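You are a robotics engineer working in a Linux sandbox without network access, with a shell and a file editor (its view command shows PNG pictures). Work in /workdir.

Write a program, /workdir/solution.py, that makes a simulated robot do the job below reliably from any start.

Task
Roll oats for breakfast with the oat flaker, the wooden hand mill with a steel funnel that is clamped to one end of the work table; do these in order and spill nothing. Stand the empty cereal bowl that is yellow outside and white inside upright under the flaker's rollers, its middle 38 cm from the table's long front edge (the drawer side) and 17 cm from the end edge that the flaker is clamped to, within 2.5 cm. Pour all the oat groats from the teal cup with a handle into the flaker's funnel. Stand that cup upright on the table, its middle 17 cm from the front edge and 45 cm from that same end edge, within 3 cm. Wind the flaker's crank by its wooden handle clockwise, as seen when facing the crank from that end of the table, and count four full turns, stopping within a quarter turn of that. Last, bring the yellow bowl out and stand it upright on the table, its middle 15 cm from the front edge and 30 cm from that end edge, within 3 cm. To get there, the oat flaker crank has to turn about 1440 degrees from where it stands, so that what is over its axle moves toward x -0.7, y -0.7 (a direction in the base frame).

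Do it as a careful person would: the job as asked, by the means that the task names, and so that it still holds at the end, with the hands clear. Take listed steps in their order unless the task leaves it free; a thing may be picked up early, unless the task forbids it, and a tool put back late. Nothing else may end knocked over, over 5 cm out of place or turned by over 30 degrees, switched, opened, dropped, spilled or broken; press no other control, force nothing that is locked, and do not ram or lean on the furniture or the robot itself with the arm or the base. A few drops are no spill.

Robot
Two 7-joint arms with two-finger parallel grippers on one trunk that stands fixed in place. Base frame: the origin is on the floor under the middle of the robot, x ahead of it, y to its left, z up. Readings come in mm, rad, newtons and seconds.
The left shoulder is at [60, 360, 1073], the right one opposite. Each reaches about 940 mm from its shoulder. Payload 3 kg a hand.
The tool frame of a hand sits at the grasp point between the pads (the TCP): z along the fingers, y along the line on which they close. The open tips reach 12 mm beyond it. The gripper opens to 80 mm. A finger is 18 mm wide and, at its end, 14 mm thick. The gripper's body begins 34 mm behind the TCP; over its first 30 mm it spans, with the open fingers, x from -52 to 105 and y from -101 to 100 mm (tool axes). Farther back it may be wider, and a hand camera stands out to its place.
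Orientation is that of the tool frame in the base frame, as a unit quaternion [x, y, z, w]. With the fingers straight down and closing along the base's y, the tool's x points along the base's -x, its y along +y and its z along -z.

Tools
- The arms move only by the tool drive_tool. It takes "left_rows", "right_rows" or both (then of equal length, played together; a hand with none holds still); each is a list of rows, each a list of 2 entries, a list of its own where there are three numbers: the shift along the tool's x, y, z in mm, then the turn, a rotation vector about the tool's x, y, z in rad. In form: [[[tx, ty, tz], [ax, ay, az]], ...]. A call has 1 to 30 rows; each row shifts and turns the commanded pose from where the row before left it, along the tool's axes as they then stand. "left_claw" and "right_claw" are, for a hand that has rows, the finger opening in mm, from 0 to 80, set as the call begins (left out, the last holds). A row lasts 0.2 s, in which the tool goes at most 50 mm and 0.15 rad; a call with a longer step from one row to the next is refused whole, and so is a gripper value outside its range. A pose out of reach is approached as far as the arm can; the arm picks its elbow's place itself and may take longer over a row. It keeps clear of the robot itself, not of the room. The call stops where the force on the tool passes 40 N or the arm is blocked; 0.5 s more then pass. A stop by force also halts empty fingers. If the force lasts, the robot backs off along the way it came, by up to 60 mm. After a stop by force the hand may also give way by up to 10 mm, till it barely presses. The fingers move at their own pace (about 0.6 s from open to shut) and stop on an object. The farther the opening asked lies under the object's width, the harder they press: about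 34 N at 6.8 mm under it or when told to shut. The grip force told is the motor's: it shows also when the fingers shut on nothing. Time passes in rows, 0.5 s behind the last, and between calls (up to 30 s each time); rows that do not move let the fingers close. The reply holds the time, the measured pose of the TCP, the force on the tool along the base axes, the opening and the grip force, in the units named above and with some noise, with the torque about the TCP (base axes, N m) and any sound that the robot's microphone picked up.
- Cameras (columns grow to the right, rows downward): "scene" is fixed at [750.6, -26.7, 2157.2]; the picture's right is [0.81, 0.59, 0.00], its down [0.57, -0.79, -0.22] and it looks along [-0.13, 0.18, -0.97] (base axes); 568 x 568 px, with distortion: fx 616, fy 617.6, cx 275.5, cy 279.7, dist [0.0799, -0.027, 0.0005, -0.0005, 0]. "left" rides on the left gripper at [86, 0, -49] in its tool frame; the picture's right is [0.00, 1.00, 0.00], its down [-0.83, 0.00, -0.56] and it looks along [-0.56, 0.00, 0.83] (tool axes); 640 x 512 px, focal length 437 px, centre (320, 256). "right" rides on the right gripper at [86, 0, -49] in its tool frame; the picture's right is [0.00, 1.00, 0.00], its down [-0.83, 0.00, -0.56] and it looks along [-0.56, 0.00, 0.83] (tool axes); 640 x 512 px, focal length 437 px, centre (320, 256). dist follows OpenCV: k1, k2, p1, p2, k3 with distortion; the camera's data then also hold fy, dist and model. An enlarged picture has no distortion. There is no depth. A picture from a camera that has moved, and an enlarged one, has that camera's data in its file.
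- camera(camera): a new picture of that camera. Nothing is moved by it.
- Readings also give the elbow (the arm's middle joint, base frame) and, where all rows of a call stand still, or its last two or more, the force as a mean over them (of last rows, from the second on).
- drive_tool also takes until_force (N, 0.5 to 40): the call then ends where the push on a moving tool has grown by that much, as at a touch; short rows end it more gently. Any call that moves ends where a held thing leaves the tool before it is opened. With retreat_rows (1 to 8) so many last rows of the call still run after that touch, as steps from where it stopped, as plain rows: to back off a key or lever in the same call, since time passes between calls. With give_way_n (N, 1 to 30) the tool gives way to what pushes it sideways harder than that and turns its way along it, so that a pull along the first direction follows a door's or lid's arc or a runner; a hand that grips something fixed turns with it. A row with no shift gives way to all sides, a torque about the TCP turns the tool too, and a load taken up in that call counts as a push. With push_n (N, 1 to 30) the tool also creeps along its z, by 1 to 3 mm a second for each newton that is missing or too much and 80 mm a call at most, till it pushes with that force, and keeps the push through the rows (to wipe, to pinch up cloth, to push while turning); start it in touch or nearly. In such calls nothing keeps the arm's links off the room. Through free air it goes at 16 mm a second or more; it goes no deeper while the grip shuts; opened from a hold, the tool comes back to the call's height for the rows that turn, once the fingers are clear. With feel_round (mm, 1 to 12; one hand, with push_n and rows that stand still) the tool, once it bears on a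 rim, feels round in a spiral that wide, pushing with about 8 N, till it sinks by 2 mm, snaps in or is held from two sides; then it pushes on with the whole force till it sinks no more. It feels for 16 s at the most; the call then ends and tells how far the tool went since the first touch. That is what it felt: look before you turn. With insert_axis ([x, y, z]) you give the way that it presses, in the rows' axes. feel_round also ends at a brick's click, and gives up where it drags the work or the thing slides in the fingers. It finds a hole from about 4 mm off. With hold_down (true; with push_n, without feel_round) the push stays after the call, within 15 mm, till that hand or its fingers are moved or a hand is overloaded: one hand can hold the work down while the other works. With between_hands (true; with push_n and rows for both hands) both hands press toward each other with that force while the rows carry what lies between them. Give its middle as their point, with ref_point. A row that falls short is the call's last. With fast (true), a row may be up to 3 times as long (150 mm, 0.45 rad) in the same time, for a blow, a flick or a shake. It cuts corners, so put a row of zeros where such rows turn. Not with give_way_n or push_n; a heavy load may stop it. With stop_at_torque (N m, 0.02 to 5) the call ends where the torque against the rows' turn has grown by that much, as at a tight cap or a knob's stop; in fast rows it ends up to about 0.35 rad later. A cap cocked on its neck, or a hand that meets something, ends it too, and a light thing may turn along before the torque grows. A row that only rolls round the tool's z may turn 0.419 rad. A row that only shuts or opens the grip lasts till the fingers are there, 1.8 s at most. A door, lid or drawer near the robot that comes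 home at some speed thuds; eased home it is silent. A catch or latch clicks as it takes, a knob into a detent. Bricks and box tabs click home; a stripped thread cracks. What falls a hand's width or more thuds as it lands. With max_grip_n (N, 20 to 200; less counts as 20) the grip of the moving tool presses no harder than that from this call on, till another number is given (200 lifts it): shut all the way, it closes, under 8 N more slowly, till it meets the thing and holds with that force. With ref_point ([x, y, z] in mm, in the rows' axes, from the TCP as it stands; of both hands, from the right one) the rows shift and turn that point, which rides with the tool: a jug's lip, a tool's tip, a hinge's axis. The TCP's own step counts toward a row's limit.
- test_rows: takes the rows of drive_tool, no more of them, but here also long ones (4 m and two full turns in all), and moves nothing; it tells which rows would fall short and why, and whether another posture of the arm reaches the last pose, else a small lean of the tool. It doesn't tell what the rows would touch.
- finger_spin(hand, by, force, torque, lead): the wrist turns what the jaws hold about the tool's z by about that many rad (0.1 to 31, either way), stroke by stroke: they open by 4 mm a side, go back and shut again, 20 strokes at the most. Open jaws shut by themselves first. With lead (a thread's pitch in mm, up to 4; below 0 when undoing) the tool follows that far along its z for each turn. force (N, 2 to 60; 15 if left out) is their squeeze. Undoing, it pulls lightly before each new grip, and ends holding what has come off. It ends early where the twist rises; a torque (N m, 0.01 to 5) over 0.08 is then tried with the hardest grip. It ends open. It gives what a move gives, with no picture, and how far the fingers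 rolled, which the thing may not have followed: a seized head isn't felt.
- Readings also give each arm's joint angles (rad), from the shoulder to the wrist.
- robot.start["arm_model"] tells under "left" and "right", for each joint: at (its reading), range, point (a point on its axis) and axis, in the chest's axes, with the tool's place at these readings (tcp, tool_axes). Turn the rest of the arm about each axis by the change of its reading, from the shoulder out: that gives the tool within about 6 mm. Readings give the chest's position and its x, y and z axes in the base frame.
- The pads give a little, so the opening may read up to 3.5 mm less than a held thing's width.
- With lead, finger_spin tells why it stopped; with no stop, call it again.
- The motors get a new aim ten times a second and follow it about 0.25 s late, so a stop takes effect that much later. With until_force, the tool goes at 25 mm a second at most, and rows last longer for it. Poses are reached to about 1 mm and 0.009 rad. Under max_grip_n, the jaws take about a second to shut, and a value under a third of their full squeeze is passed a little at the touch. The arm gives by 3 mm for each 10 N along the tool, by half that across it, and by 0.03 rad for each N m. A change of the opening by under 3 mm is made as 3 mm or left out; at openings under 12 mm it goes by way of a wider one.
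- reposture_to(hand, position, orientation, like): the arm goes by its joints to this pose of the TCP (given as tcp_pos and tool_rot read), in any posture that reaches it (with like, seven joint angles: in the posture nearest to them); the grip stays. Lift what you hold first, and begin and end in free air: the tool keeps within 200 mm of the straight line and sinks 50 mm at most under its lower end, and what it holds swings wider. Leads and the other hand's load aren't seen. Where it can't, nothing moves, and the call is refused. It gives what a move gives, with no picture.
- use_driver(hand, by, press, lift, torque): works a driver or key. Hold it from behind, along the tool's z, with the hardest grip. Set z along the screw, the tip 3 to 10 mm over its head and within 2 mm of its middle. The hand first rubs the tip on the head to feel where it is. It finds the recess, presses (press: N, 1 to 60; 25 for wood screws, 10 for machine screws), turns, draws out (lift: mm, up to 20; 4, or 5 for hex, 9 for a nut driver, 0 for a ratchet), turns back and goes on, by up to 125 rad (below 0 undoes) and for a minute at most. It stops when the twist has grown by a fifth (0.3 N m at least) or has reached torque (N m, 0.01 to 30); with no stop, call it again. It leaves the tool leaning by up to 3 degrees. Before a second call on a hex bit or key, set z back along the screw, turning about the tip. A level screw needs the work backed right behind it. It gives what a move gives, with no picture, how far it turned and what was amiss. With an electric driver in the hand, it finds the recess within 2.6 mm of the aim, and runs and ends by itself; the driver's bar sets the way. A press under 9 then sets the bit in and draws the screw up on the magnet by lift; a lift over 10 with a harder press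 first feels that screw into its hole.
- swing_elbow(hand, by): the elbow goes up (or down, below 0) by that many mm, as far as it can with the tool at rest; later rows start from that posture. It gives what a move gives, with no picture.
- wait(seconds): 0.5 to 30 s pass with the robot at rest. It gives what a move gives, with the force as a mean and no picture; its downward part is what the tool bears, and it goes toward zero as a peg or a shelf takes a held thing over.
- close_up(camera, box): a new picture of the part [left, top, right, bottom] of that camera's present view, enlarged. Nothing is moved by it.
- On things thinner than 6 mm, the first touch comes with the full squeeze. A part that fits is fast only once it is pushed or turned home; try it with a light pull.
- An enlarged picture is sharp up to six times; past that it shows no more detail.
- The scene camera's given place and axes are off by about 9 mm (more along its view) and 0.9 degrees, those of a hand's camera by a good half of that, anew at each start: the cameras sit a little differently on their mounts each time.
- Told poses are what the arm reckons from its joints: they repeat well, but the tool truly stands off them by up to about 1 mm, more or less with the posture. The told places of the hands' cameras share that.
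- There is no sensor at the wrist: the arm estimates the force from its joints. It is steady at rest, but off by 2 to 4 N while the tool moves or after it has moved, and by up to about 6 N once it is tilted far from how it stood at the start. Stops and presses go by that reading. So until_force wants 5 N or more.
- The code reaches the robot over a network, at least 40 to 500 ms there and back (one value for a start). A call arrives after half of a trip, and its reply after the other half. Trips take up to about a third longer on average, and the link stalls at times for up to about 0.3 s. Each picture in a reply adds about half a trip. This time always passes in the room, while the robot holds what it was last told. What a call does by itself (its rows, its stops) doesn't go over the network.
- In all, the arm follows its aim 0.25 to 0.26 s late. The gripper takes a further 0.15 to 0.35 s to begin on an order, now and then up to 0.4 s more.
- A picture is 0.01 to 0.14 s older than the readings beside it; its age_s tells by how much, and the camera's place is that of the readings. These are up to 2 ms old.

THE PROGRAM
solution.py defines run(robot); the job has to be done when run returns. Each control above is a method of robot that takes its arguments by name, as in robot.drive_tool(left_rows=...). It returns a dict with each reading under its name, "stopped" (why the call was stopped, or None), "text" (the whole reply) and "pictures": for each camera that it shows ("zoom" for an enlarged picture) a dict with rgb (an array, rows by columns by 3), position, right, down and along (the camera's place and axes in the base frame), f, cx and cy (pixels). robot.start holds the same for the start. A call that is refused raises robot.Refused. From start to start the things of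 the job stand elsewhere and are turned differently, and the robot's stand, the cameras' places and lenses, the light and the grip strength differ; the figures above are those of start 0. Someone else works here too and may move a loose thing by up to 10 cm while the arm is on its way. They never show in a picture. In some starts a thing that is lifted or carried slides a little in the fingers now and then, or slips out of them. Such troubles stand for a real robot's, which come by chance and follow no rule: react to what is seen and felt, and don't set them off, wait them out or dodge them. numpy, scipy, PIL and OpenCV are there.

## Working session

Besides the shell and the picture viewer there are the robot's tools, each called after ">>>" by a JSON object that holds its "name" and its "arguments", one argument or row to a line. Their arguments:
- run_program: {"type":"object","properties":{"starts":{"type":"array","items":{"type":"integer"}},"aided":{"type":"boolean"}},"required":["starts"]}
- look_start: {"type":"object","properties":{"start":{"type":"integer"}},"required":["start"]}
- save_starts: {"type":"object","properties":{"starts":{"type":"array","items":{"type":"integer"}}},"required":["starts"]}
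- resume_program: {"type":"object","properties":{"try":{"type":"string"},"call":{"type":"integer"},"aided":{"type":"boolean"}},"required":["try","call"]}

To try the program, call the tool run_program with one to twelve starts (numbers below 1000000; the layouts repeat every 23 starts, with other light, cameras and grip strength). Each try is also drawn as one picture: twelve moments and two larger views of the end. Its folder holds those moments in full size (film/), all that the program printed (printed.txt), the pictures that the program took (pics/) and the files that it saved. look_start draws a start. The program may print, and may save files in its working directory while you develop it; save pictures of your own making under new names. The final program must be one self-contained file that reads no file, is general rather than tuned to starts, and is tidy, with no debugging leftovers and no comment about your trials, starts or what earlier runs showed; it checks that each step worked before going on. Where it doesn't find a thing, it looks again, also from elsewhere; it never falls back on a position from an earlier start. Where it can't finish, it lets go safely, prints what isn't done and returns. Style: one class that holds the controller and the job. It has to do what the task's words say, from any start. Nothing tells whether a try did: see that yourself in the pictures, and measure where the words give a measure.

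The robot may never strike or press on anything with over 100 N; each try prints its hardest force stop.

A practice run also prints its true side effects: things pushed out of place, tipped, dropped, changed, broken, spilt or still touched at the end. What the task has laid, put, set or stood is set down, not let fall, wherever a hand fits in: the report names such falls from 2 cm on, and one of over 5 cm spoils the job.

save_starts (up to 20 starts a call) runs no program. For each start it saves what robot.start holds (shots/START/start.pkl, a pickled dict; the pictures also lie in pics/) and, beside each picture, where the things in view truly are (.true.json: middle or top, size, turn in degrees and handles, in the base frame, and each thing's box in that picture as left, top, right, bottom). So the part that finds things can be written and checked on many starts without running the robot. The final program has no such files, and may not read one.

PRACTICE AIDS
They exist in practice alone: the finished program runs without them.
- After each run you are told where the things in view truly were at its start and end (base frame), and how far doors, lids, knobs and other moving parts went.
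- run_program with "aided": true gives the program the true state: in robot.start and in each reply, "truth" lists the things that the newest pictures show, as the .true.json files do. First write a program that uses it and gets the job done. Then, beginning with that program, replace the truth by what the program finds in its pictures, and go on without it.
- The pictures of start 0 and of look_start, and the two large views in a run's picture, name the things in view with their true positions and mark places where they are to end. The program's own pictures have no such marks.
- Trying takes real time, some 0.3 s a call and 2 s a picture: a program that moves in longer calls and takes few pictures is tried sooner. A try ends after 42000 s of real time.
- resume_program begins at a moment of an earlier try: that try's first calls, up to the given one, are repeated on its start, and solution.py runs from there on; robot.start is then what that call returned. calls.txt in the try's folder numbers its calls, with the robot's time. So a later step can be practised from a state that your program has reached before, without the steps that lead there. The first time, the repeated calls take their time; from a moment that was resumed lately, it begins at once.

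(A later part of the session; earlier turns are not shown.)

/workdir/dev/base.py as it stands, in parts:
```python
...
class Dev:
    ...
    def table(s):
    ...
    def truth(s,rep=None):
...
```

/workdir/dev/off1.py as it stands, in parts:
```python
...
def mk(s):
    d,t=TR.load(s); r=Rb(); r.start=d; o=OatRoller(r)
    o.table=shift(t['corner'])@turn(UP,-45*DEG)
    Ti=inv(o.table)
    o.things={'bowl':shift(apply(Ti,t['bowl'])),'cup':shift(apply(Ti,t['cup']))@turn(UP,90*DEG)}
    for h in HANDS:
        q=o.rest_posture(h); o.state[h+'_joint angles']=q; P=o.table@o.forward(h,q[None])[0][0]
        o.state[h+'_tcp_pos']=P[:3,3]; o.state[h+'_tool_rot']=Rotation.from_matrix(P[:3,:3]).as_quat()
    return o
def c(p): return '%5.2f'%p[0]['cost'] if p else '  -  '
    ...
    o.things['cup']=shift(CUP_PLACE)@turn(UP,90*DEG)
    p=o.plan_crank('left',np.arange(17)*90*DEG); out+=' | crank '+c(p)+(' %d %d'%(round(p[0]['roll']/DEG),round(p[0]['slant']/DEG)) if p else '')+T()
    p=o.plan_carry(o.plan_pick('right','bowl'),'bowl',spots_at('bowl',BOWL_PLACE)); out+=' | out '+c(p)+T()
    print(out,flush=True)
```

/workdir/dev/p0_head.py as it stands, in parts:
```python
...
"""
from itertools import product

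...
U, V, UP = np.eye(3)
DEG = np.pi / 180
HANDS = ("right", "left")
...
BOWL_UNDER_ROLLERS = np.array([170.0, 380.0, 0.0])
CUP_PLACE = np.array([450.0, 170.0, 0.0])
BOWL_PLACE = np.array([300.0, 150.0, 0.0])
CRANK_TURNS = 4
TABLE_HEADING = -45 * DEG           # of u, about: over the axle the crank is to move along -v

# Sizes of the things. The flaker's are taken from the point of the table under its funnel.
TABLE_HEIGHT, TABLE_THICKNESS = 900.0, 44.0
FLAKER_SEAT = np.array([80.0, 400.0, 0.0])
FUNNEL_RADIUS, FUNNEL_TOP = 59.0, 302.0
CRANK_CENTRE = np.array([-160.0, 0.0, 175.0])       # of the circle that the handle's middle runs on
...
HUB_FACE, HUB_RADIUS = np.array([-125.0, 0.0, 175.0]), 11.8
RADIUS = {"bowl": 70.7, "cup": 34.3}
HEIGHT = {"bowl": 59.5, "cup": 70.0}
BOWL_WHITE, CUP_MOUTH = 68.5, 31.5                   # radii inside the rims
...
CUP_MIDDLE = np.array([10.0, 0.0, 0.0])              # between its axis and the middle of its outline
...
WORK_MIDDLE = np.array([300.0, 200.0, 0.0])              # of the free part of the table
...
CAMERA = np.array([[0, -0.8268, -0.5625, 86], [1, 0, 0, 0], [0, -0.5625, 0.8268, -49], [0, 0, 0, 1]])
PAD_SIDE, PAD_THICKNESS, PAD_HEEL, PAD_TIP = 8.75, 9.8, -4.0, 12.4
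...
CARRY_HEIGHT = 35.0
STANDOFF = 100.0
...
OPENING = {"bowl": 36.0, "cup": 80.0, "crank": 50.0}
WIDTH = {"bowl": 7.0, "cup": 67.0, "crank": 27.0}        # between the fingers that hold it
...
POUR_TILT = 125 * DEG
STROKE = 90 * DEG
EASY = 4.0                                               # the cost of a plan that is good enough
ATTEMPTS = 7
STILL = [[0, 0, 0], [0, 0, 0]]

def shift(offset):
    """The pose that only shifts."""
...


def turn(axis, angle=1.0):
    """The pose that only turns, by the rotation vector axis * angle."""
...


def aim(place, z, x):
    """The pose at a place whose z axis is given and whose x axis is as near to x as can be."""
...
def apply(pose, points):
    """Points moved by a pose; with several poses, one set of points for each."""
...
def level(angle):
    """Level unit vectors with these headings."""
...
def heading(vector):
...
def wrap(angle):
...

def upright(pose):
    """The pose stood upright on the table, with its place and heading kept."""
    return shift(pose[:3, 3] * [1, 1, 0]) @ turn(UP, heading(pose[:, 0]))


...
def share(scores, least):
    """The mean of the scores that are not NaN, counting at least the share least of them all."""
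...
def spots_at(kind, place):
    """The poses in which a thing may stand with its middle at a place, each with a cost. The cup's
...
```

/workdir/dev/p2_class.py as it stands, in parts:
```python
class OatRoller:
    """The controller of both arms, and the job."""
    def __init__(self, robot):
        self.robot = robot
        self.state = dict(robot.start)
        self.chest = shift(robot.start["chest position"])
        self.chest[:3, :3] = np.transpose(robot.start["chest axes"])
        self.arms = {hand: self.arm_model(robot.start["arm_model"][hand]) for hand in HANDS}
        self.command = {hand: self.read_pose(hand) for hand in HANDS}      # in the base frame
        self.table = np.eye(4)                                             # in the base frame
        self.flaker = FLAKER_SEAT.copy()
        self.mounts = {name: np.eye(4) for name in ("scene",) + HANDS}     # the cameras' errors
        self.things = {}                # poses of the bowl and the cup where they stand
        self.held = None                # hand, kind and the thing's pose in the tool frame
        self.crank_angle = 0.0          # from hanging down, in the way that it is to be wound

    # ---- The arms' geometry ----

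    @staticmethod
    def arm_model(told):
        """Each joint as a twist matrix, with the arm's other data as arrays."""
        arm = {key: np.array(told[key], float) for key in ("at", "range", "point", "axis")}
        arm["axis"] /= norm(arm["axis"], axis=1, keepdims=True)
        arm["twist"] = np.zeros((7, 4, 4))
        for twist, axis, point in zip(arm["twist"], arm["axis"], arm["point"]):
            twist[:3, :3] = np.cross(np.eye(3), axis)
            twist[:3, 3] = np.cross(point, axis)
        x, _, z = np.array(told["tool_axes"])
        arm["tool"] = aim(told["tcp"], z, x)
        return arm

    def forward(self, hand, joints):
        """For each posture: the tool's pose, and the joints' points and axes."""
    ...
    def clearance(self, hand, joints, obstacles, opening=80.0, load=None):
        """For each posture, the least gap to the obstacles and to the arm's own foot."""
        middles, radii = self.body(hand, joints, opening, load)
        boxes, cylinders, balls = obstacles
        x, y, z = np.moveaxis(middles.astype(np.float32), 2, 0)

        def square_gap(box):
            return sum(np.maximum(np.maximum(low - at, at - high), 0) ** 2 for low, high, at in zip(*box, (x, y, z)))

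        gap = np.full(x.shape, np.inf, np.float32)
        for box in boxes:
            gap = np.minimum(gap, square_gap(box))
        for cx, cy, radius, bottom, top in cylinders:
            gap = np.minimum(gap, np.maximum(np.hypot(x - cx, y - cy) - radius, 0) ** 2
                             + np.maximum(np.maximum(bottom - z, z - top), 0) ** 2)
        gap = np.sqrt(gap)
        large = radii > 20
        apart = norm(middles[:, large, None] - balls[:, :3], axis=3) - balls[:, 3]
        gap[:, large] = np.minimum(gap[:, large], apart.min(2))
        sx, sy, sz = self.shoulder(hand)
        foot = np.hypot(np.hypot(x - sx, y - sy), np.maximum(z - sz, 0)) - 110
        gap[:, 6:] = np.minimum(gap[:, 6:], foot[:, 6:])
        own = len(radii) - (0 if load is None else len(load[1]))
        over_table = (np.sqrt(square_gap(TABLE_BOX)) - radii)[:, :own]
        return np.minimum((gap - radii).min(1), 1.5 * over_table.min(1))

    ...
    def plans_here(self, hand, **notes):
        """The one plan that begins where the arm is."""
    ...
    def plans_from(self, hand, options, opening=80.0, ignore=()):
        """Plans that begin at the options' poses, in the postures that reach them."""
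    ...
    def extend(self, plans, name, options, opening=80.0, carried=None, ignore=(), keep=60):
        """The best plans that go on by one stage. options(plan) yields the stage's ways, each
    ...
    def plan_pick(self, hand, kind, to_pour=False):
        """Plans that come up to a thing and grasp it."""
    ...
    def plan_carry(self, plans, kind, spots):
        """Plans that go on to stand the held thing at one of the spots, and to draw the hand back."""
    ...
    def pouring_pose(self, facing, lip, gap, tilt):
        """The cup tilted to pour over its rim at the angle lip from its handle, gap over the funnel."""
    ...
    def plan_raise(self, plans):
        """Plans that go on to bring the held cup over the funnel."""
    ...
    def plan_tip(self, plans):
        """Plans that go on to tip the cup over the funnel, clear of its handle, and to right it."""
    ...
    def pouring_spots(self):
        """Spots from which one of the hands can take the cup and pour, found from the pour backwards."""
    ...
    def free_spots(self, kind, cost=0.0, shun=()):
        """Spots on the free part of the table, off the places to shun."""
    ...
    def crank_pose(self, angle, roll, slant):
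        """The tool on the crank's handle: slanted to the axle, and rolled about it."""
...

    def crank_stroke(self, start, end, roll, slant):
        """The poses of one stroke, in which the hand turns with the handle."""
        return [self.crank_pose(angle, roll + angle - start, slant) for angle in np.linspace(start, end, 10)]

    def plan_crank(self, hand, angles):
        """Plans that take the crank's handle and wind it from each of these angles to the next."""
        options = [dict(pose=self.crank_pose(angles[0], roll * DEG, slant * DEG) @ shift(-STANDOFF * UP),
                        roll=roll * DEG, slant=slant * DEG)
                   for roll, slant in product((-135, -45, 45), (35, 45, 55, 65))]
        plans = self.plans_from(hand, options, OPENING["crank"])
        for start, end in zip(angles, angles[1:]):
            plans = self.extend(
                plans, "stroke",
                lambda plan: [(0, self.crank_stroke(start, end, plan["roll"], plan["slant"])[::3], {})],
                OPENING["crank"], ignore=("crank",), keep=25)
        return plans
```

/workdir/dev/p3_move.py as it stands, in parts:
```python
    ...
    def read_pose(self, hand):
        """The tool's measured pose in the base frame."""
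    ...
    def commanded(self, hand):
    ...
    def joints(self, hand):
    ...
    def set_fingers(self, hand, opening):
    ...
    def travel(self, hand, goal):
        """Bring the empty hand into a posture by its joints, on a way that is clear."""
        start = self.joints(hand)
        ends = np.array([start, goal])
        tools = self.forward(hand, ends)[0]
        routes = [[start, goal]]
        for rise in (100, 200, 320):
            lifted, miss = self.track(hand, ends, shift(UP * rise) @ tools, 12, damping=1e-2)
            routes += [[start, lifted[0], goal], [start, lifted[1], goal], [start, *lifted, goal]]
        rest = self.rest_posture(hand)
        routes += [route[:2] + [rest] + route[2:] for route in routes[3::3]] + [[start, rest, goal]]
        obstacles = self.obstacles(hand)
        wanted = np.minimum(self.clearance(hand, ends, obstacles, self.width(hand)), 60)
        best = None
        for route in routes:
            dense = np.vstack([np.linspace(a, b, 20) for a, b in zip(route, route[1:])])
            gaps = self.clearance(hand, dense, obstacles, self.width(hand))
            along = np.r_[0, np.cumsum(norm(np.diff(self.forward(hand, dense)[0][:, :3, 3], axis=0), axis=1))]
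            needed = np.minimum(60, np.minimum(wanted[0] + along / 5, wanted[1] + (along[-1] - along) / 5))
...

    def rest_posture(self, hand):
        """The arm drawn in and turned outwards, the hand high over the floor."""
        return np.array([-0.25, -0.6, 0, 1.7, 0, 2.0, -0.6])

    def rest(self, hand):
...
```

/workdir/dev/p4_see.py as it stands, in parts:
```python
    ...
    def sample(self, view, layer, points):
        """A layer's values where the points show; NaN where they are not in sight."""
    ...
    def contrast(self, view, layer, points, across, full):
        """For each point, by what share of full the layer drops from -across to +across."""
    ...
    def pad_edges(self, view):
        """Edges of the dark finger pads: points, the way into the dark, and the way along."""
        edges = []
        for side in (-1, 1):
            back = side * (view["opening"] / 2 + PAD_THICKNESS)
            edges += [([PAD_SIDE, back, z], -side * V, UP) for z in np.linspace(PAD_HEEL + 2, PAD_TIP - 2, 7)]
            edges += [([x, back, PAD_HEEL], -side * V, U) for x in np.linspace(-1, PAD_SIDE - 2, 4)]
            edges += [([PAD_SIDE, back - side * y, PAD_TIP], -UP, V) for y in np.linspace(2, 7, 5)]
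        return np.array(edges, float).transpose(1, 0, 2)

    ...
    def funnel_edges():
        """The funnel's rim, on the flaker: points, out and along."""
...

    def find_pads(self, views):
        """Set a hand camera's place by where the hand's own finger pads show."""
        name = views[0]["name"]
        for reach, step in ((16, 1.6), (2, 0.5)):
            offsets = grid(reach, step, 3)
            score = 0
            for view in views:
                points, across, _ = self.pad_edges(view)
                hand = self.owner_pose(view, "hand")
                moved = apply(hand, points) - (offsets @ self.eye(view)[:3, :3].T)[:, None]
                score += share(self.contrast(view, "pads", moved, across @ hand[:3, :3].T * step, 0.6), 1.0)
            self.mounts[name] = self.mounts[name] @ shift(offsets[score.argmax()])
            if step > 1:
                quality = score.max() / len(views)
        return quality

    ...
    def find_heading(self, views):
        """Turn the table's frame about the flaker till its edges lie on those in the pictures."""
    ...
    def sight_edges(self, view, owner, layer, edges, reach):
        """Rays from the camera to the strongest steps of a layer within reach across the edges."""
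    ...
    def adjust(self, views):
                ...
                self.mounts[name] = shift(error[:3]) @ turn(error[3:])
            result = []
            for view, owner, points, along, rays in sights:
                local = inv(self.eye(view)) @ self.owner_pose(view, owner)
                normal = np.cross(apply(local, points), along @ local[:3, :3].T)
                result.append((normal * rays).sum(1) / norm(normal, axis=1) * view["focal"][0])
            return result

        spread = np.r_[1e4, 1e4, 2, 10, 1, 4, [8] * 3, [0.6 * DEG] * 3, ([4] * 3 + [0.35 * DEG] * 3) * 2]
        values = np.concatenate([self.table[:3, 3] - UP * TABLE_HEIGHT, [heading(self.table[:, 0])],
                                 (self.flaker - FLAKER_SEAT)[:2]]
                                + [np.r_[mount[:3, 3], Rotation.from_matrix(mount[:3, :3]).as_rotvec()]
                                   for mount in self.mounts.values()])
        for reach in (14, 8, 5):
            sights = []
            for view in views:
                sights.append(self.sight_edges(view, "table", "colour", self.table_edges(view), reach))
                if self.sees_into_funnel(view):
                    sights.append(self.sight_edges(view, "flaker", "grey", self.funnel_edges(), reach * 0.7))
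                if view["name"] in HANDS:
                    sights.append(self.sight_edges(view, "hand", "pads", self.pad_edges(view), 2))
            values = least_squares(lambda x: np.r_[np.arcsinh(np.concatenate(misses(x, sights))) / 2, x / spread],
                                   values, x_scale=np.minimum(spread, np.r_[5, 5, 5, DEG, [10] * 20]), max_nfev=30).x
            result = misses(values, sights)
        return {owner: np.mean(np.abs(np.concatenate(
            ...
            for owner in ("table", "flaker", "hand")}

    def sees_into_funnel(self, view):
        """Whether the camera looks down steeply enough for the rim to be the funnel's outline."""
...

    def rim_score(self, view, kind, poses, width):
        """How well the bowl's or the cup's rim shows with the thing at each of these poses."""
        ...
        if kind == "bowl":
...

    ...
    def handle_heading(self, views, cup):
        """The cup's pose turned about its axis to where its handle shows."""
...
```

```bash
cd /workdir; python - <<'EOF'
def rep(a,b):
    global s
    assert s.count(a)==1,(a,s.count(a)); s=s.replace(a,b)
p='dev/p2_class.py'; s=open(p).read()
a=s.index('    def crank_stroke')
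s=s[:a]+'''    def crank_stroke(self, start, end, roll, slant):
        """The poses of one stroke, in which the hand turns with the handle."""
        return [self.crank_pose(angle, roll + angle - start, slant) for angle in np.linspace(start, end, 10)]

    def plan_crank(self, hand, goal):
        """Plans that take the crank's handle and wind it on to the goal, stroke by stroke."""
        angles = np.linspace(self.crank_angle, goal, max(round((goal - self.crank_angle) / STROKE), 1) + 1)
        options = [dict(pose=self.crank_pose(angles[0], roll, slant) @ shift(-STANDOFF * UP), hold=(roll, slant))
                   for roll, slant in product(np.arange(-180, 180, 15) * DEG, np.array([35, 45, 55]) * DEG)]
        plans = self.plans_from(hand, options, OPENING["crank"])
        for start, end in zip(angles, angles[1:]):
            plans = self.extend(plans, "stroke",
                                lambda plan: [(0, self.crank_stroke(start, end, *plan["hold"])[::3], {})],
                                OPENING["crank"], ignore=("crank",), keep=40)
        return [dict(plan, cost=plan["cost"] / len(angles) * 10) for plan in plans]
'''
open(p,'w').write(s)
p='dev/p0_head.py'; s=open(p).read()
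rep('STROKE = 90 * DEG','STROKE = 60 * DEG')
open(p,'w').write(s)
p='dev/off1.py'; s=open(p).read()
a=s.index("    p=o.plan_crank("); b=s.index("    p=o.plan_carry(o.plan_pick('right','bowl'),'bowl',spots_at('bowl',BOWL_PLACE))")
s=s[:a]+'''    for h in HANDS:
        p=o.plan_crank(h,8*np.pi); out+=' | crank '+c(p)+(' %d %d'%tuple(np.round(np.array(p[0]['hold'])/DEG)) if p else '')+T()
'''+s[b:]
open(p,'w').write(s)
EOF
export OMP_NUM_THREADS=1; (python dev/off1.py 0 1 2 3 4 5 6 7 8 9 10 11 > /tmp/o1.txt 2>&1 &) ; python dev/off1.py 12 13 14 15 16 17 18 19 20 21 22 > /tmp/o2.txt 2>&1; sleep 30; cat /tmp/o1.txt /tmp/o2.txt
```

```text
 0 (147,116,0)(380,27,90) bowl  1.25 2s | pour right   -     -   3s | pour left  7.67 10.89(120,105,90) 4s | stage 2.2(300,195,30) 2.4(300,105,30) 9s  2.57(300,195,30) left  3.47(440,170,0) fin  0.20 17s | crank   -   17s | crank  3.55 -105 45 18s | out  2.57 18s
 1 (158,108,0)(284,98,90) bowl  2.85 2s | pour right  2.62  3.03(455,161,120) 5s | pour left  2.88  3.33(451,160,100) 10s | stage 2.3(300,195,60) 2.3(300,195,0) 19s  2.76(300,195,60) right  3.08(445,161,60) fin  0.19 28s | crank  8.16 60 45 28s | crank  6.46 -120 45 29s | out  0.70 30s
 2 (84,179,0)(479,19,90) bowl  1.84 2s | pour right  2.74  3.15(451,160,100) 5s | pour left   -     -   5s | stage 2.4(210,195,30) 2.4(300,195,0) 14s  2.89(210,195,30) right  3.79(442,163,40) fin  0.19 23s | crank   -   23s | crank  3.89 -105 45 25s | out  0.72 25s
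 3 (76,180,0)(241,73,90) bowl  2.44 2s | pour right  2.71  3.10(448,160,80) 5s | pour left  3.95  4.85(448,160,80) 8s | stage 2.3(300,195,0) 2.3(210,195,30) 17s  2.83(300,195,0) left  3.11(440,173,-20) fin  0.15 29s | crank  5.98 75 35 30s | crank  7.55 -120 45 31s | out  0.68 32s
 4 (143,188,0)(451,90,90) bowl  2.01 2s | pour right  5.49  6.23(451,160,100) 3s | pour left   -     -   3s | stage 2.9(210,195,0) 3.0(120,195,30) 11s  3.34(210,195,0) left  5.02(210,195,30) fin  0.24 20s | crank   -   20s | crank  3.54 -90 45 21s | out  0.75 22s
 5 (203,194,0)(462,153,90) bowl  0.62 2s | pour right  2.79  3.15(448,160,80) 6s | pour left   -     -   6s | stage 2.3(300,195,0) 2.3(210,195,30) 16s  2.83(300,195,0) left  3.11(440,170,0) fin  0.20 29s | crank  5.98 75 35 30s | crank  7.58 -120 45 31s | out  0.68 32s
 6 (199,163,0)(406,119,90) bowl  0.71 2s | pour right  2.90  3.36(448,160,80) 5s | pour left   -     -   5s | stage 2.4(300,195,0) 2.5(120,195,60) 15s  2.77(300,195,0) left  4.55(300,195,0) fin  0.21 26s | crank 10.58 60 45 27s | crank  3.77 -90 45 28s | out  0.72 29s
 7 (262,163,0)(578,158,90) bowl  0.62 2s | pour right  2.96  3.33(455,161,120) 6s | pour left   -     -   6s | stage 2.3(300,195,60) 2.3(300,195,0) 16s  2.76(300,105,30) right  2.79(445,161,60) fin  0.19 26s | crank  8.17 60 45 27s | crank  6.46 -120 45 28s | out  0.70 28s
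 8 (131,150,0)(307,167,90) bowl  1.11 2s | pour right  2.71  3.12(455,161,120) 6s | pour left  2.98  3.47(451,160,100) 10s | stage 2.3(300,195,60) 2.3(300,195,0) 20s  2.59(300,195,60) right  3.08(445,161,60) fin  0.19 29s | crank  8.17 60 45 29s | crank  6.44 -120 45 30s | out  0.70 31s
 9 (83,119,0)(264,211,90) bowl  1.89 2s | pour right  2.83  3.25(455,161,120) 6s | pour left  3.06  3.53(451,160,100) 11s | stage 2.3(300,195,60) 2.3(300,195,0) 21s  2.58(300,195,60) right  3.08(445,161,60) fin  0.19 30s | crank  8.13 60 45 31s | crank  6.46 -120 45 31s | out  0.70 32s
10 (133,99,0)(542,155,90) bowl  0.79 2s | pour right  5.94  6.67(451,160,100) 3s | pour left   -     -   3s | stage 2.9(210,195,0) 3.0(120,195,30) 12s  3.60(120,195,30) left  4.62(210,195,30) fin  0.24 24s | crank   -   24s | crank  3.54 -90 45 25s | out  0.75 26s
12 (153,112,0)(373,23,90) bowl  0.66 2s | pour right  3.98  4.50(448,160,80) 5s | pour left  7.77 10.31(300,195,90) 6s | stage 2.4(210,195,30) 2.5(120,195,60) 14s  2.95(120,195,60) left  4.02(300,195,30) fin  0.21 26s | crank   -   27s | crank  3.56 -90 45 28s | out  0.74 28s
13 (225,154,0)(585,54,90) bowl  0.62 2s | pour right  2.96  3.32(455,161,120) 6s | pour left   -     -   6s | stage 2.3(300,195,60) 2.3(300,195,0) 15s  2.80(300,195,60) right  3.08(445,161,60) fin  0.19 24s | crank  8.18 60 45 25s | crank  6.44 -120 45 25s | out  0.70 26s
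14 (186,210,0)(349,220,90) bowl  1.15 2s | pour right   -     -   2s | pour left  5.19  5.72(445,161,60) 6s | stage 2.2(300,195,60) 2.2(300,195,30) 11s  2.43(300,195,60) left  2.62(440,166,20) fin  0.19 19s | crank   -   19s | crank  3.64 -120 45 21s | out  1.84 21s
15 (78,168,0)(307,272,90) bowl  1.55 2s | pour right  5.08  5.42(455,161,120) 6s | pour left  4.65  5.27(445,161,60) 10s | stage 2.2(300,195,0) 2.3(210,195,30) 19s  2.75(300,195,90) right  2.63(451,160,100) fin  0.23 28s | crank  6.30 90 35 29s | crank   -   29s | out  0.69 30s
16 (191,194,0)(492,92,90) bowl  1.66 2s | pour right  4.05  4.51(448,160,80) 4s | pour left  3.71  5.22(448,160,80) 6s | stage 2.4(210,195,30) 2.4(210,105,60) 14s  2.69(210,105,60) right  3.44(445,161,60) fin  0.18 22s | crank   -   22s | crank  3.74 -105 45 24s | out  0.74 24s
17 (247,137,0)(396,114,90) bowl  0.63 2s | pour right  2.55  2.95(455,161,120) 6s | pour left  2.84  3.28(451,160,100) 9s | stage 2.3(300,195,60) 2.3(300,195,0) 20s  2.61(300,195,60) right  3.08(445,161,60) fin  0.19 29s | crank  8.20 60 45 30s | crank  6.45 -120 45 31s | out  0.70 32s
18 (143,102,0)(440,19,90) bowl  0.75 2s | pour right  7.33  7.94(448,160,80) 3s | pour left  7.66  9.68(448,160,80) 5s | stage 5.2(300,195,60) 5.3(300,105,30) 12s  5.53(300,195,60) left  3.79(440,166,20) fin  0.19 24s | crank   -   24s | crank  3.65 -120 45 25s | out  0.77 26s
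19 (173,128,0)(519,138,90) bowl  0.64 2s | pour right  4.24  4.72(448,160,80) 5s | pour left   -     -   5s | stage 2.4(210,195,30) 2.5(120,195,60) 14s  2.83(120,195,60) left  4.02(300,195,30) fin  0.21 28s | crank   -   28s | crank  3.56 -90 45 29s | out  0.74 30s
20 (223,111,0)(534,92,90) bowl  0.65 2s | pour right  7.10  7.71(448,160,80) 3s | pour left   -     -   3s | stage 5.2(300,195,60) 5.3(300,105,30) 11s  5.57(300,195,60) left  3.79(440,166,20) fin  0.19 21s | crank   -   21s | crank  3.65 -120 45 23s | out  0.77 23s
21 (157,164,0)(525,167,90) bowl  0.75 2s | pour right  2.92  3.32(451,160,100) 5s | pour left   -     -   5s | stage 2.4(210,195,30) 2.4(300,195,0) 15s  3.15(210,105,60) right  3.41(445,161,60) fin  0.18 23s | crank   -   23s | crank  3.89 -105 45 24s | out  0.72 25s
22 (237,158,0)(291,288,90) bowl  1.90 2s | pour right  6.49  6.85(448,160,80) 4s | pour left  7.64  9.65(300,195,90) 5s | stage 2.3(300,195,0) 2.4(300,195,60) 15s  2.90(300,195,0) left  4.42(300,195,30) fin  0.22 26s | crank  6.50 75 45 27s | crank  4.19 -105 45 28s | out  0.70 29s
```

```bash
cd /workdir; python - <<'EOF'
def rep(a,b):
    global s
    assert s.count(a)==1,(a,s.count(a)); s=s.replace(a,b)
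p='dev/p4_see.py'; s=open(p).read()
rep('''            edges += [([x, back, PAD_HEEL], -side * V, U) for x in np.linspace(-1, PAD_SIDE - 2, 4)]
''','')
rep('''    def find_pads(self, views):''','''    @staticmethod
    def hub_edges():
        """The outline of the crank's steel hub, on the flaker: points, out and along."""
        out = np.roll(level(np.arange(24) * 15 * DEG), 1, axis=1)
        return np.array([HUB_FACE + out * HUB_RADIUS, out, np.cross(U, out)])

    def find_pads(self, views):''')
rep('''        spread = np.r_[1e4, 1e4, 2, 10, 1, 4, [8] * 3, [0.6 * DEG] * 3, ([4] * 3 + [0.35 * DEG] * 3) * 2]''',
'''        spread = np.r_[1e4, 1e4, 1, 10, 1, 4, 6, 6, 12, [0.6 * DEG] * 3, ([3, 3, 6] + [0.35 * DEG] * 3) * 2]''')
rep('''                if self.sees_into_funnel(view):
                    sights.append(self.sight_edges(view, "flaker", "grey", self.funnel_edges(), reach * 0.7))
''','''                if self.faces(view, FUNNEL_TOP * UP, UP):
                    sights.append(self.sight_edges(view, "flaker", "grey", self.funnel_edges(), reach * 0.7))
                if self.faces(view, HUB_FACE, -U):
                    sights.append(self.sight_edges(view, "flaker", "grey", self.hub_edges(), reach * 0.6))
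''')
a=s.index('    def sees_into_funnel'); b=s.index('    def rim_score')
s=s[:a]+'''    def faces(self, view, point, normal):
        """Whether the camera looks squarely enough at a round part of the flaker to see its outline."""
        way = self.eye(view)[:3, 3] - self.flaker - point
        return way @ normal > 0.84 * norm(way)

    def find_crank(self, view):
        """The crank's angle, by both edges of its bent steel arm, and how well they show."""
        length = np.linspace(16, 84, 16)
        middle = np.c_[np.full(16, 7.0), np.abs(length - 50) * 0.26 - 13, -length]
        points, across = np.vstack([middle + 5 * V, middle - 5 * V]), np.repeat([2.5 * V, -2.5 * V], 16, 0)
        angles = self.crank_angle + np.arange(-180, 180) * DEG
        scores = []
        for angle in angles:
            pose = shift(self.flaker + HUB_FACE) @ turn(U, angle)
            scores.append(share(self.contrast(view, "colour", apply(pose, points), across @ pose[:3, :3].T, 0.5), 0.8))
        scores = np.convolve(np.tile(scores, 3), np.hanning(9) / 4, "same")[360:720]
        return angles[scores.argmax()], scores.max()

'''+s[b:]
s+='''
    def fit_held(self, views):
        """Where the held thing's rim shows it to sit in the fingers, and how well it shows."""
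        hand, kind, grip = self.held
        spread = np.r_[[4.0] * 3, [6 * DEG] * 3]
        mean, scatter = np.zeros(6), np.diag(spread ** 2)
        random = np.random.default_rng(0)
        for width in np.linspace(3, 1, 9):
            tries = random.multivariate_normal(mean, scatter, 1500)
            tries[0] = mean
            grips = np.tile(np.eye(4), (len(tries), 1, 1))
            grips[:, :3, :3], grips[:, :3, 3] = Rotation.from_rotvec(tries[:, 3:]).as_matrix(), tries[:, :3]
            grips = grips @ grip
            scores = np.array([share(self.rim_score(view, kind, self.pose(hand) @ grips, width), 0.3)
                               for view in views])
            merit = (np.maximum(scores, 0) ** 2).sum(0) - 0.012 * ((tries / spread) ** 2).sum(1)
            best = tries[np.argsort(-merit)[:80]]
            mean, scatter = best.mean(0), np.cov(best.T) * 1.5
        return grips[0], scores[:, 0].max()

    def groats_in(self, view, cup):
        """What share of the cup's inside, as far as it shows, is brown and not teal."""
        ring = level(np.arange(24) * 15 * DEG)
        points = np.vstack([ring * radius + UP * height for radius, height in
                            ((8, 6), (16, 6), (24, 6), (27, 15), (28, 25), (29, 35), (30, 45), (30, 55))])
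        eye = apply(inv(cup), self.eye(view)[:3, 3])
        at_mouth = points + (eye - points) * ((HEIGHT["cup"] - points[:, 2:]) / (eye[2] - points[:, 2:]))
        teal = self.sample(view, "teal", apply(cup, points[norm(at_mouth[:, :2], axis=1) < CUP_MOUTH - 3]))
        return (teal < -0.1).sum() / max(np.isfinite(teal).sum(), 1)
'''
open(p,'w').write(s)
EOF
cat > dev/p5_job.py <<'EOF'

    # ---- Looking about ----

    def look_at(self, hand, target, distance, slopes, headings=range(0, 360, 45)):
        """Point a hand's camera at a target from where the arm does so with ease. Returns a list
        with the view, or an empty one."""
        options = []
        for slope, ahead, roll in product(slopes, headings, range(0, 360, 60)):
            along = np.cos(slope * DEG) * level(ahead * DEG) - np.sin(slope * DEG) * UP
            eye = aim(target - along * distance, along, level((ahead - 90) * DEG)) @ turn(UP, roll * DEG)
            options.append(dict(pose=eye @ inv(CAMERA)))
        for plan in self.plans_from(hand, options)[:4]:
            if self.travel(hand, plan["first"]):
                return [self.view(hand)]
        return []

    def glances(self, target):
        """Views of the table round a target: one more, from another place, whenever it is asked for."""
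        self.rest()
        yield self.view("scene")
        for offset, hand in product((0 * U, 200 * U, 150 * V, -150 * V), HANDS):
            self.rest(HANDS[1 - HANDS.index(hand)])
            yield from self.look_at(hand, target + offset, 560, (60, 75, 90))

    def look_at_crank(self):
        """A view of the crank from the table's end, as a list with the view or an empty one."""
        for hand in HANDS[::-1]:
            views = self.look_at(hand, self.flaker + HUB_FACE, 220, (0, 12, 24), (-20, 0, 20))
            if views:
                return views
        return []

    def survey(self):
        """Find the flaker and the table's edges, and with them the errors of the cameras' places."""
        pictures = self.robot.start["pictures"]
        views = [self.view(hand, pictures[hand]) for hand in HANDS]
        for view in views:
            self.find_pads([view])
        for view in chain([self.view("scene", pictures["scene"])], self.glances(self.flaker)):
            guess = self.table
            for score, place in self.find_funnel(view, self.flaker, 480):
                self.table = guess @ shift(place - self.flaker)
                if score > 0.4 and self.survey_from_near(views):
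                    return
                self.table, self.flaker = guess, FLAKER_SEAT.copy()
        raise RuntimeError("the flaker is not to be seen")

    def survey_from_near(self, views):
        """Look at what may be the flaker and at the table's corner. Returns whether all fits."""
        self.rest("right")
        for hand in HANDS:
            self.set_fingers(hand, 50)
        above = self.look_at("left", self.flaker + UP * FUNNEL_TOP, 320, (66, 78, 90))
        found = self.find_funnel(above[0], self.flaker, 60) if above else []
        if not found or found[0][0] < 0.5:
            return False
        self.table = self.table @ shift(found[0][1] - self.flaker)
        self.rest("left")
        views = views + above + [self.view("scene")] + self.look_at("right", np.array([180, 140, 0]), 560, (60, 75, 90))
        self.rest("right")
        self.find_heading(views)
        self.adjust(views)
        views += self.look_at_crank()
        return min(self.adjust(views).values()) > 0.4

    def locate(self, kind):
        """Find where the bowl or the cup stands now, and note if the other has been moved."""
        for view in self.glances(WORK_MIDDLE):
            if [each for each in RADIUS if self.sight(view, each, shift(WORK_MIDDLE), 400, 14) and each == kind]:
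                return self.rest()
        raise RuntimeError(f"the {kind} is not to be seen standing on the table")

    def sight(self, view, kind, near, reach, slack=0, least=0.6):
        """Note where a view shows a thing, unless that is within slack of where it is known to
        be. Returns whether it shows."""
        pose, score = self.search([view], kind, near, reach, least)
        if score < 0.55:
            return False
        if kind not in self.things or apart(pose, self.things[kind]) > slack:
            self.things[kind] = self.handle_heading([view], pose) if kind == "cup" else pose
        return True

    # ---- Handling the bowl and the cup ----

    def grasp(self, hand, kind):
        """Shut the fingers. Returns whether they hold something as wide as the thing."""
        self.set_fingers(hand, 0)
        return self.holds(hand, kind)

    def holds(self, hand, kind):
        return abs(self.width(hand) - WIDTH[kind]) < (7 if kind == "cup" else 5)

    def withdraw(self, hand, kind):
        """Open the fingers and draw the hand back along them."""
        self.set_fingers(hand, OPENING[kind])
        self.held = None
        self.command[hand] = self.read_pose(hand)
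        self.move(hand, [self.commanded(hand) @ shift(-STANDOFF * UP)], step=18)

    def pick(self, plan, kind):
        """Take a thing as planned, looking on the way whether it is still there, and lift it."""
        hand, planned = plan["hand"], self.things[kind]
        self.set_fingers(hand, OPENING[kind])
        if not self.travel(hand, plan["first"]):
            return False
        for reach, least, back in ((130, 0.6, 45), (30, 0.35, 0)):
            there = self.sight(self.view(hand), kind, self.things[kind], reach, least=least)
            moved = inv(planned) @ self.things[kind]
            if not there or norm(moved[:3, 3]) > 18 or abs(heading(moved[:, 0])) > 20 * DEG:
                self.move(hand, [plan["approach"][0] @ shift(-STANDOFF * UP)])
                return False
            grasp = self.things[kind] @ inv(plan["grip"])
            way = [grasp @ shift(-45 * UP), grasp @ shift(-back * UP)]
            if not self.move(hand, way, step=15, **({} if back else dict(until_force=10))):
                self.withdraw(hand, kind)
                return False
        if self.grasp(hand, kind):
            self.held = hand, kind, inv(self.pose(hand)) @ self.things[kind]
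            self.move(hand, [shift(UP * CARRY_HEIGHT) @ self.commanded(hand)], step=10)
            if self.holds(hand, kind):
                return True
        self.withdraw(hand, kind)
        return False

    def check_grip(self):
        """See how the held thing sits in the fingers. Returns the plan that begins so, in a list
        that is empty if the thing is gone."""
        hand, kind, grip = self.held
        if not self.holds(hand, kind):
            return []
        seen, score = self.fit_held([self.view(hand), self.view("scene")])
        if score > 0.55:
            self.held = hand, kind, seen
        return self.plans_here(hand, grip=self.held[2])

    def set_down(self, spots):
        """Carry the held thing to the best of the spots, or else to a free one, stand it there
        by touch and let go. Returns whether it stands."""
        hand, kind, _ = self.held
        for _ in range(3):
            here = self.check_grip()
            if not here:
                self.withdraw(hand, kind)
                return False
            plans = self.plan_carry(here, kind, spots) or self.plan_carry(here, kind, self.free_spots(kind))
            if plans and self.move(hand, plans[0]["carry"][:-1], step=22, swing=0.08) and self.check_grip():
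                return self.lower(plans[0]["spot"])
        raise RuntimeError(f"there is no way to set the {kind} down")

    def lower(self, spot):
        """Lower the held thing upright onto a spot till the table bears it, and let go."""
        hand, kind, grip = self.held
        standing = spot @ inv(grip)
        self.move(hand, [shift(UP * 22) @ standing], step=10)
        for force in (6, 9):
            self.move(hand, [shift(-UP * 10) @ standing], step=3, until_force=force)
            if (self.pose(hand) @ grip)[2, 3] < 4 or not self.holds(hand, kind):
                break
        self.things[kind] = upright(self.pose(hand) @ grip)
        self.withdraw(hand, kind)
        return self.sight(self.view(hand), kind, self.things[kind], 40)

    def transfer(self, kind, spots):
        """Move a thing to one of the spots. Returns whether either hand has a way to try it."""
        plan = self.best_plan(lambda hand: self.plan_carry(self.plan_pick(hand, kind), kind, spots))
        if plan and self.pick(plan, kind):
            self.set_down(spots)
        return plan is not None

    def off_place(self, kind, place):
        return norm(apply(self.things[kind], CUP_MIDDLE * (kind == "cup")) - place)

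    def stand(self, kind, place):
        """See to it that a thing stands at a place. What is in the way is moved aside, and what
        no hand can bring there at once goes by way of a free spot."""
        other = "cup" if kind == "bowl" else "bowl"
        for attempt in range(ATTEMPTS + 1):
            self.locate(kind)
            if self.off_place(kind, place) < (10 if attempt < 2 else 16):
                return
            if attempt < ATTEMPTS and not self.transfer(kind, spots_at(kind, place)):
                here = self.things[kind][:3, 3]
                near = other in self.things and min(self.off_place(other, here), self.off_place(other, place)) < 170
                if not (near and self.transfer(other, self.free_spots(other, shun=[(here, 170), (place, 170)]))
                        or self.transfer(kind, self.free_spots(kind, shun=[(here, 50)]))):
                    break
        raise RuntimeError(f"the {kind} could not be brought to its place")

    # ---- Pouring ----

    def pour(self):
        """Empty the cup into the funnel and stand it down again. If it cannot well be poured
        from where it stands, it is first stood where it can."""
        ends = spots_at("cup", CUP_PLACE) + self.free_spots("cup", cost=1.5)
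        moves = 0
        for _ in range(ATTEMPTS):
            self.stand("bowl", BOWL_UNDER_ROLLERS)
            self.locate("cup")
            plan = self.best_plan(lambda hand: self.plan_carry(
                self.plan_tip(self.plan_raise(self.plan_pick(hand, "cup", True))), "cup", ends))
            if plan is None or (plan["cost"] > EASY + 1 and not moves):
                moves += 1
                if self.transfer("cup", self.pouring_spots()) or plan is None and self.transfer(
                        "cup", self.free_spots("cup", shun=[(self.things["cup"][:3, 3], 50)])):
                    continue
            if plan is None:
                break
            if self.pick(plan, "cup"):
                emptied = self.tip_out(ends)
                self.set_down(ends if emptied else self.pouring_spots())
                if emptied:
                    return
        raise RuntimeError("the cup could not be emptied into the funnel")

    def tip_out(self, ends):
        """Raise the held cup over the funnel, tip it and right it. Returns whether it is empty."""
        hand = self.held[0]
        plans = self.plan_carry(self.plan_tip(self.plan_raise(self.check_grip())), "cup", ends)
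        if not plans or not self.move(hand, plans[0]["raise"], step=22, swing=0.08):
            return False
        for _ in range(3):
            plans = self.plan_tip(self.check_grip())
            plan = next((plan for plan in plans if self.follows(hand, plan["tip"])), None)
            if plan is None:
                return False

            def tilted(start, end):
                return [self.pouring_pose(*plan["lip"], tilt) @ inv(plan["grip"])
                        for tilt in np.linspace(start, end, int(abs(end - start) / (5 * DEG)) + 2)]

            if not (self.move(hand, tilted(0, 70 * DEG), step=12) and
                    self.move(hand, tilted(70 * DEG, POUR_TILT), swing=0.03)):
                self.move(hand, [plan["upright"]], step=12, swing=0.08)
                return False
            self.state.update(self.robot.wait(seconds=2))
            self.move(hand, tilted(POUR_TILT, 80 * DEG))
            empty = self.holds(hand, "cup") and self.groats_in(self.view(hand), self.pose(hand) @ plan["grip"]) < 0.08
            self.move(hand, tilted(80 * DEG, 0) + [plan["upright"]])
            if empty:
                return True
        return False

    # ---- Winding ----

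    def see_crank(self):
        """Look how the crank stands, counting whole turns as they are known."""
        for _ in range(2):
            self.rest()
            for view in self.look_at_crank():
                angle, score = self.find_crank(view)
                if score > 0.5:
                    self.crank_angle = angle
                    return
        raise RuntimeError("the crank is not to be seen")

    def wind(self):
        """Wind the crank by its turns, taking the handle anew for each stroke."""
        self.stand("cup", CUP_PLACE)
        self.stand("bowl", BOWL_UNDER_ROLLERS)
        self.see_crank()
        goal = self.crank_angle + CRANK_TURNS * 2 * np.pi
        for _ in range(ATTEMPTS):
            self.rest()
            plan = self.best_plan(lambda hand: self.plan_crank(hand, goal))
            if plan is None:
                break
            self.set_fingers(plan["hand"], OPENING["crank"])
            if self.travel(plan["hand"], plan["first"]):
                while self.crank_angle < goal - 10 * DEG and self.stroke(plan["hand"], plan["hold"], goal):
                    pass
                self.withdraw(plan["hand"], "crank")
            self.see_crank()
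            if self.crank_angle > goal - 25 * DEG:
                return
        raise RuntimeError("the crank could not be wound all the way")

    def stroke(self, hand, hold, goal):
        """Take the handle, wind it on by one stroke and let go. Returns whether all went well."""
        left = goal - self.crank_angle
        way = self.crank_stroke(self.crank_angle, self.crank_angle + left / max(round(left / STROKE), 1), *hold)
        if not (self.move(hand, way[:1], step=15, swing=0.14) and self.grasp(hand, "crank")):
            return False
        wound = self.move(hand, way[1:], swing=0.14, give=9) and self.holds(hand, "crank")
        _, aside, up = apply(self.pose(hand), 4 * UP) - self.flaker - CRANK_CENTRE
        self.crank_angle += wrap(np.arctan2(aside, -up) - self.crank_angle)
        self.set_fingers(hand, OPENING["crank"])
        return wound

    # ---- The job ----

    def bring_out(self):
        """Stand the bowl at its last place, and see that the cup still stands at its own."""
        for kind, place in (("cup", CUP_PLACE), ("bowl", BOWL_PLACE)) * 2:
            self.stand(kind, place)

    def let_go(self):
        """Stand down what is still held, straight below if that is on the table, and draw back."""
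        if self.held:
            hand, kind, grip = self.held
            thing = self.pose(hand) @ grip
            plans = self.plan_carry(self.plans_here(hand, grip=grip), kind, self.free_spots(kind))
            if plans and self.move(hand, plans[0]["carry"][:-1], step=22, swing=0.08):
                self.lower(plans[0]["spot"])
            elif min(thing[:2, 3]) > 30 and thing[2, 3] < 120:
                self.lower(upright(thing))
        if not self.held:
            self.rest()

    def run(self):
        steps = [("finding the table and the flaker", self.survey),
                 ("standing the bowl under the rollers", lambda: self.stand("bowl", BOWL_UNDER_ROLLERS)),
                 ("pouring the groats into the funnel", self.pour),
                 ("standing the cup at its place", lambda: self.stand("cup", CUP_PLACE)),
                 ("winding the crank", self.wind),
                 ("bringing the bowl out", self.bring_out)]
        for index, (_, step) in enumerate(steps):
            try:
                step()
            except (RuntimeError, self.robot.Refused) as trouble:
                print(f"Stopped: {trouble}. Not done: {'; '.join(name for name, _ in steps[index:])}.")
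                self.let_go()
                return
        print("Done: the oats are rolled, and the cup and the bowl stand at their places.")


def run(robot):
    OatRoller(robot).run()
EOF
python - <<'EOF'
def rep(a,b):
    global s
    assert s.count(a)==1,(a,s.count(a)); s=s.replace(a,b)
p='dev/p0_head.py'; s=open(p).read()
rep('from itertools import product','from itertools import chain, product')
rep('''def upright(pose):''','''def apart(pose, other):
    return norm((pose - other)[:3, 3])


def upright(pose):''')
rep('''TABLE_HEADING = -45 * DEG           # of u, about: over the axle the crank is to move along -v
''','''TABLE_HEADING = -45 * DEG           # of u, about: over the axle the crank is to move along -v
''')
open(p,'w').write(s)
p='dev/p2_class.py'; s=open(p).read()
rep('''        self.table = np.eye(4)                                             # in the base frame
''','''        self.table = shift([300, 0, TABLE_HEIGHT]) @ turn(UP, TABLE_HEADING)   # ahead, till it is seen
''')
rep('''        apart = norm(middles[:, large, None] - balls[:, :3], axis=3) - balls[:, 3]
        gap[:, large] = np.minimum(gap[:, large], apart.min(2))''','''        to_other = norm(middles[:, large, None] - balls[:, :3], axis=3) - balls[:, 3]
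        gap[:, large] = np.minimum(gap[:, large], to_other.min(2))''')
open(p,'w').write(s)
p='dev/p3_move.py'; s=open(p).read()
a=s.index('    def rest_posture')
s=s[:a]+'''    def rest(self, *hands):
        """Draw these arms, or both, in and out of the way."""
        for hand in hands or sorted(HANDS, key=lambda hand: -self.pose(hand)[2, 3]):
            if np.abs(self.joints(hand) - REST).max() > 0.25 and not self.travel(hand, REST):
                self.move(hand, [shift(UP * 80) @ self.commanded(hand)], step=15, until_force=12)
                if not self.travel(hand, REST):
                    raise RuntimeError(f"the {hand} arm has no clear way back")
'''
rep('''        rest = self.rest_posture(hand)
        routes += [route[:2] + [rest] + route[2:] for route in routes[3::3]] + [[start, rest, goal]]''','''        routes += [route[:2] + [REST] + route[2:] for route in routes[3::3]] + [[start, REST, goal]]''')
open(p,'w').write(s)
p='dev/p0_head.py'; s=open(p).read()
rep('STILL = [','REST = np.array([-0.25, -0.6, 0, 1.7, 0, 2.0, -0.6])     # drawn in and turned outwards, the hand high\nSTILL = [')
open(p,'w').write(s)
p='dev/off1.py'; s=open(p).read()
rep('o.rest_posture(h)','REST')
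open(p,'w').write(s)
EOF
cat > dev/p9_log.py <<'EOF'


# ======== dev logging ========
import pickle, sys, time, copy, traceback
np.set_printoptions(suppress=True, precision=1, linewidth=250)
class Proxy:
    def __init__(s, robot):
        s.r = robot; s.start = robot.start; s.Refused = robot.Refused; s.n = 0; s.truth = {}; s.fresh = set(); s.take(robot.start); s.log = []
        s.T = None
        if 'work table' in s.truth:
            s.T = shift(s.truth['work table']['top']) @ turn(UP, -45 * DEG) @ shift([-950, -400, 0])
    def take(s, rep):
        if rep.get('truth') and rep.get('pictures'):
            s.fresh = set()
            for t in rep['truth']: s.truth[t['name']] = t; s.fresh.add(t['name'])
    def __getattr__(s, name):
        f = getattr(s.r, name)
        def call(**k):
            s.n += 1
            try: rep = f(**k)
            except s.Refused as e:
                print(f'   #{s.n} {name} REFUSED {e}'); raise
            s.take(rep)
            s.log.append((s.n, name, k, {a: b for a, b in rep.items() if a not in ('pictures', 'text')}))
            extra = [l for l in rep['text'].split('\n') if not l.startswith(('left', 'right', 'chest', 'time'))] if name in ('drive_tool', 'reposture_to', 'wait') else []
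            if extra: print(f"   #{s.n} t{rep.get('time_s')} {name}", ' | '.join(extra)[:230])
            return rep
        return call
def pose_s(P):
    return '(%.1f,%.1f,%.1f h%.0f t%.1f)' % (*P[:3, 3], heading(P[:, 0]) / DEG, np.arccos(min(P[2, 2], 1)) / DEG)
class Dev(OatRoller):
    snaps = []; depth = 0
    def tru(s, kind, P):
        R = s.robot; name = {'bowl': 'cereal bowl', 'cup': 'groat scoop'}[kind]
        if R.T is None or name not in R.truth: return ''
        t = R.truth[name]; c = apply(inv(R.T), np.array(t['centre'], float))
        mine = apply(inv(R.T) @ s.table @ P, np.array([23.5, 0, 35]) if kind == 'cup' else np.array([0, 0, 29.8]))
        return f" TRUE{'' if name in R.fresh else '(old)'} {c} h{wrap((t['yaw'] + 225) * DEG) / DEG:.0f} t{t['tilt']} ERR {mine - c}"
    def say(s, *a):
        print(f"#{s.robot.n} t{s.state['time_s']:.0f}", *a, flush=True)
    def view(s, name, picture=None):
        picture = picture or s.robot.camera(camera=name)['pictures'][name]
        v = super().view(name, picture)
        d = {k: copy.deepcopy(x) for k, x in s.__dict__.items() if k in ('table', 'flaker', 'mounts', 'things', 'held', 'crank_angle', 'command')}
        d['state'] = {k: x for k, x in s.state.items() if k not in ('pictures', 'text', 'arm_model', 'truth')}
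        s.snaps.append(dict(n=s.robot.n, name=name, by=[sys._getframe(i).f_code.co_name for i in range(1, 5)], self=d, truth=dict(s.robot.truth), fresh=set(s.robot.fresh),
                            picture={k: x for k, x in picture.items() if k != 'rgb'}))
        return v
    def adjust(s, views):
        r = super().adjust(views); out = ''
        if s.robot.T is not None:
            E = inv(s.robot.T) @ s.table; out = f'TABLE ERR {E[:3, 3]} {heading(E[:, 0]) / DEG:.2f} FLAKER ERR {apply(E, s.flaker) - FLAKER_SEAT}'
        s.say('adjust', len(views), {k: round(float(x), 2) for k, x in r.items()}, s.table[:3, 3], '%.2f' % (heading(s.table[:, 0]) / DEG), s.flaker, out); return r
    def find_funnel(s, *a):
        r = super().find_funnel(*a); s.say('funnel', a[0]['name'], [(round(float(q), 2), p[:2].tolist()) for q, p in r]); return r
    def search(s, views, kind, *a):
        P, q = super().search(views, kind, *a); s.q = q; s.P = P; return P, q
    def sight(s, view, kind, *a, **k):
        r = super().sight(view, kind, *a, **k)
        P = s.P if kind == 'bowl' or not r else shift(s.P[:3, 3]) @ turn(UP, heading(s.things[kind][:, 0]))
        s.say('sight', view['name'], kind, r, '%.2f' % s.q, pose_s(P), s.tru(kind, P)); return r
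    def fit_held(s, views):
        hand, kind, old = s.held; g, q = super().fit_held(views); P = s.pose(hand) @ g
        s.say('held', kind, '%.2f' % q, 'w%.1f' % s.width(hand), pose_s(s.pose(hand) @ old), '->', pose_s(P), s.tru(kind, P)); return g, q
    def groats_in(s, *a):
        r = super().groats_in(*a); s.say('groats %.3f' % r); return r
    def find_crank(s, v):
        a, q = super().find_crank(v); s.say('crank seen', v['name'], '%.1f %.2f' % (a / DEG, q), s.robot.truth.get('oat flaker crank', {}).get('now')); return a, q
    def best_plan(s, planner):
        t = time.time(); p = super().best_plan(planner)
        s.say('plan', sys._getframe(1).f_code.co_name, p and (p['hand'], round(float(p['cost']), 2), pose_s(p['spot']) if 'spot' in p else np.array(p['hold']) / DEG), '%.0fs' % (time.time() - t)); return p
    def travel(s, hand, goal):
        r = super().travel(hand, goal); e = np.abs(s.joints(hand) - goal).max()
        if not r or e > 0.2: s.say('TRAVEL', hand, r, '%.2f' % e, sys._getframe(1).f_code.co_name)
        return r
    def move(s, hand, way, **k):
        r = super().move(hand, way, **k); by = sys._getframe(1).f_code.co_name
        if not r: s.say('move short' if by == 'lower' else 'MOVE SHORT', by, hand, (s.pose(hand) - way[-1])[:3, 3], s.state[hand + '_wrist_force'], 'w', s.width(hand))
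        if by == 'stroke' and len(way) > 1: s.last = f"off {(s.pose(hand) - way[-1])[:3, 3]} F {apply(turn(UP, 45 * DEG), np.array(s.state[hand + '_wrist_force']))} w {s.width(hand)}"
        return r
    def grasp(s, hand, kind):
        r = super().grasp(hand, kind); s.gw = s.width(hand)
        if kind != 'crank' or not r: s.say('grasp', hand, kind, r, s.width(hand), s.state[hand + '_grasp_force'], s.state[hand + '_wrist_force'])
        return r
    def stroke(s, *a):
        s.last = ''; r = super().stroke(*a); s.say('stroke', r, '%.1f' % (s.crank_angle / DEG), getattr(s, 'gw', 0), s.last); return r
    def tip_out(s, *a):
        r = super().tip_out(*a); s.say('tip_out', r); return r
    def follows(s, *a):
        r = super().follows(*a)
        if not r: s.say('NOT FOLLOWED')
        return r
def run(robot):
    t = time.time(); R = Proxy(robot); o = Dev(R)
    try: o.run()
    except Exception: print(traceback.format_exc())
    o.say('end', '%.0fs real' % (time.time() - t))
    pickle.dump(dict(snaps=o.snaps, log=R.log, T=R.T, start={k: x for k, x in robot.start.items() if k != 'pictures'}), open('log.pkl', 'wb'))
EOF
cat > dev/build.sh <<'EOF'
#!/bin/sh
cd /workdir
{ cat dev/p0_head.py; echo; cat dev/p2_class.py; echo; cat dev/p3_move.py dev/p4_see.py dev/p5_job.py; [ "$1" = dev ] && cat dev/p9_log.py; } > solution.py
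python -m pyflakes solution.py 2>/dev/null; python -c "import ast;ast.parse(open('solution.py').read())"; wc -l solution.py
EOF
sh dev/build.sh dev
```

```text
1324 solution.py
```

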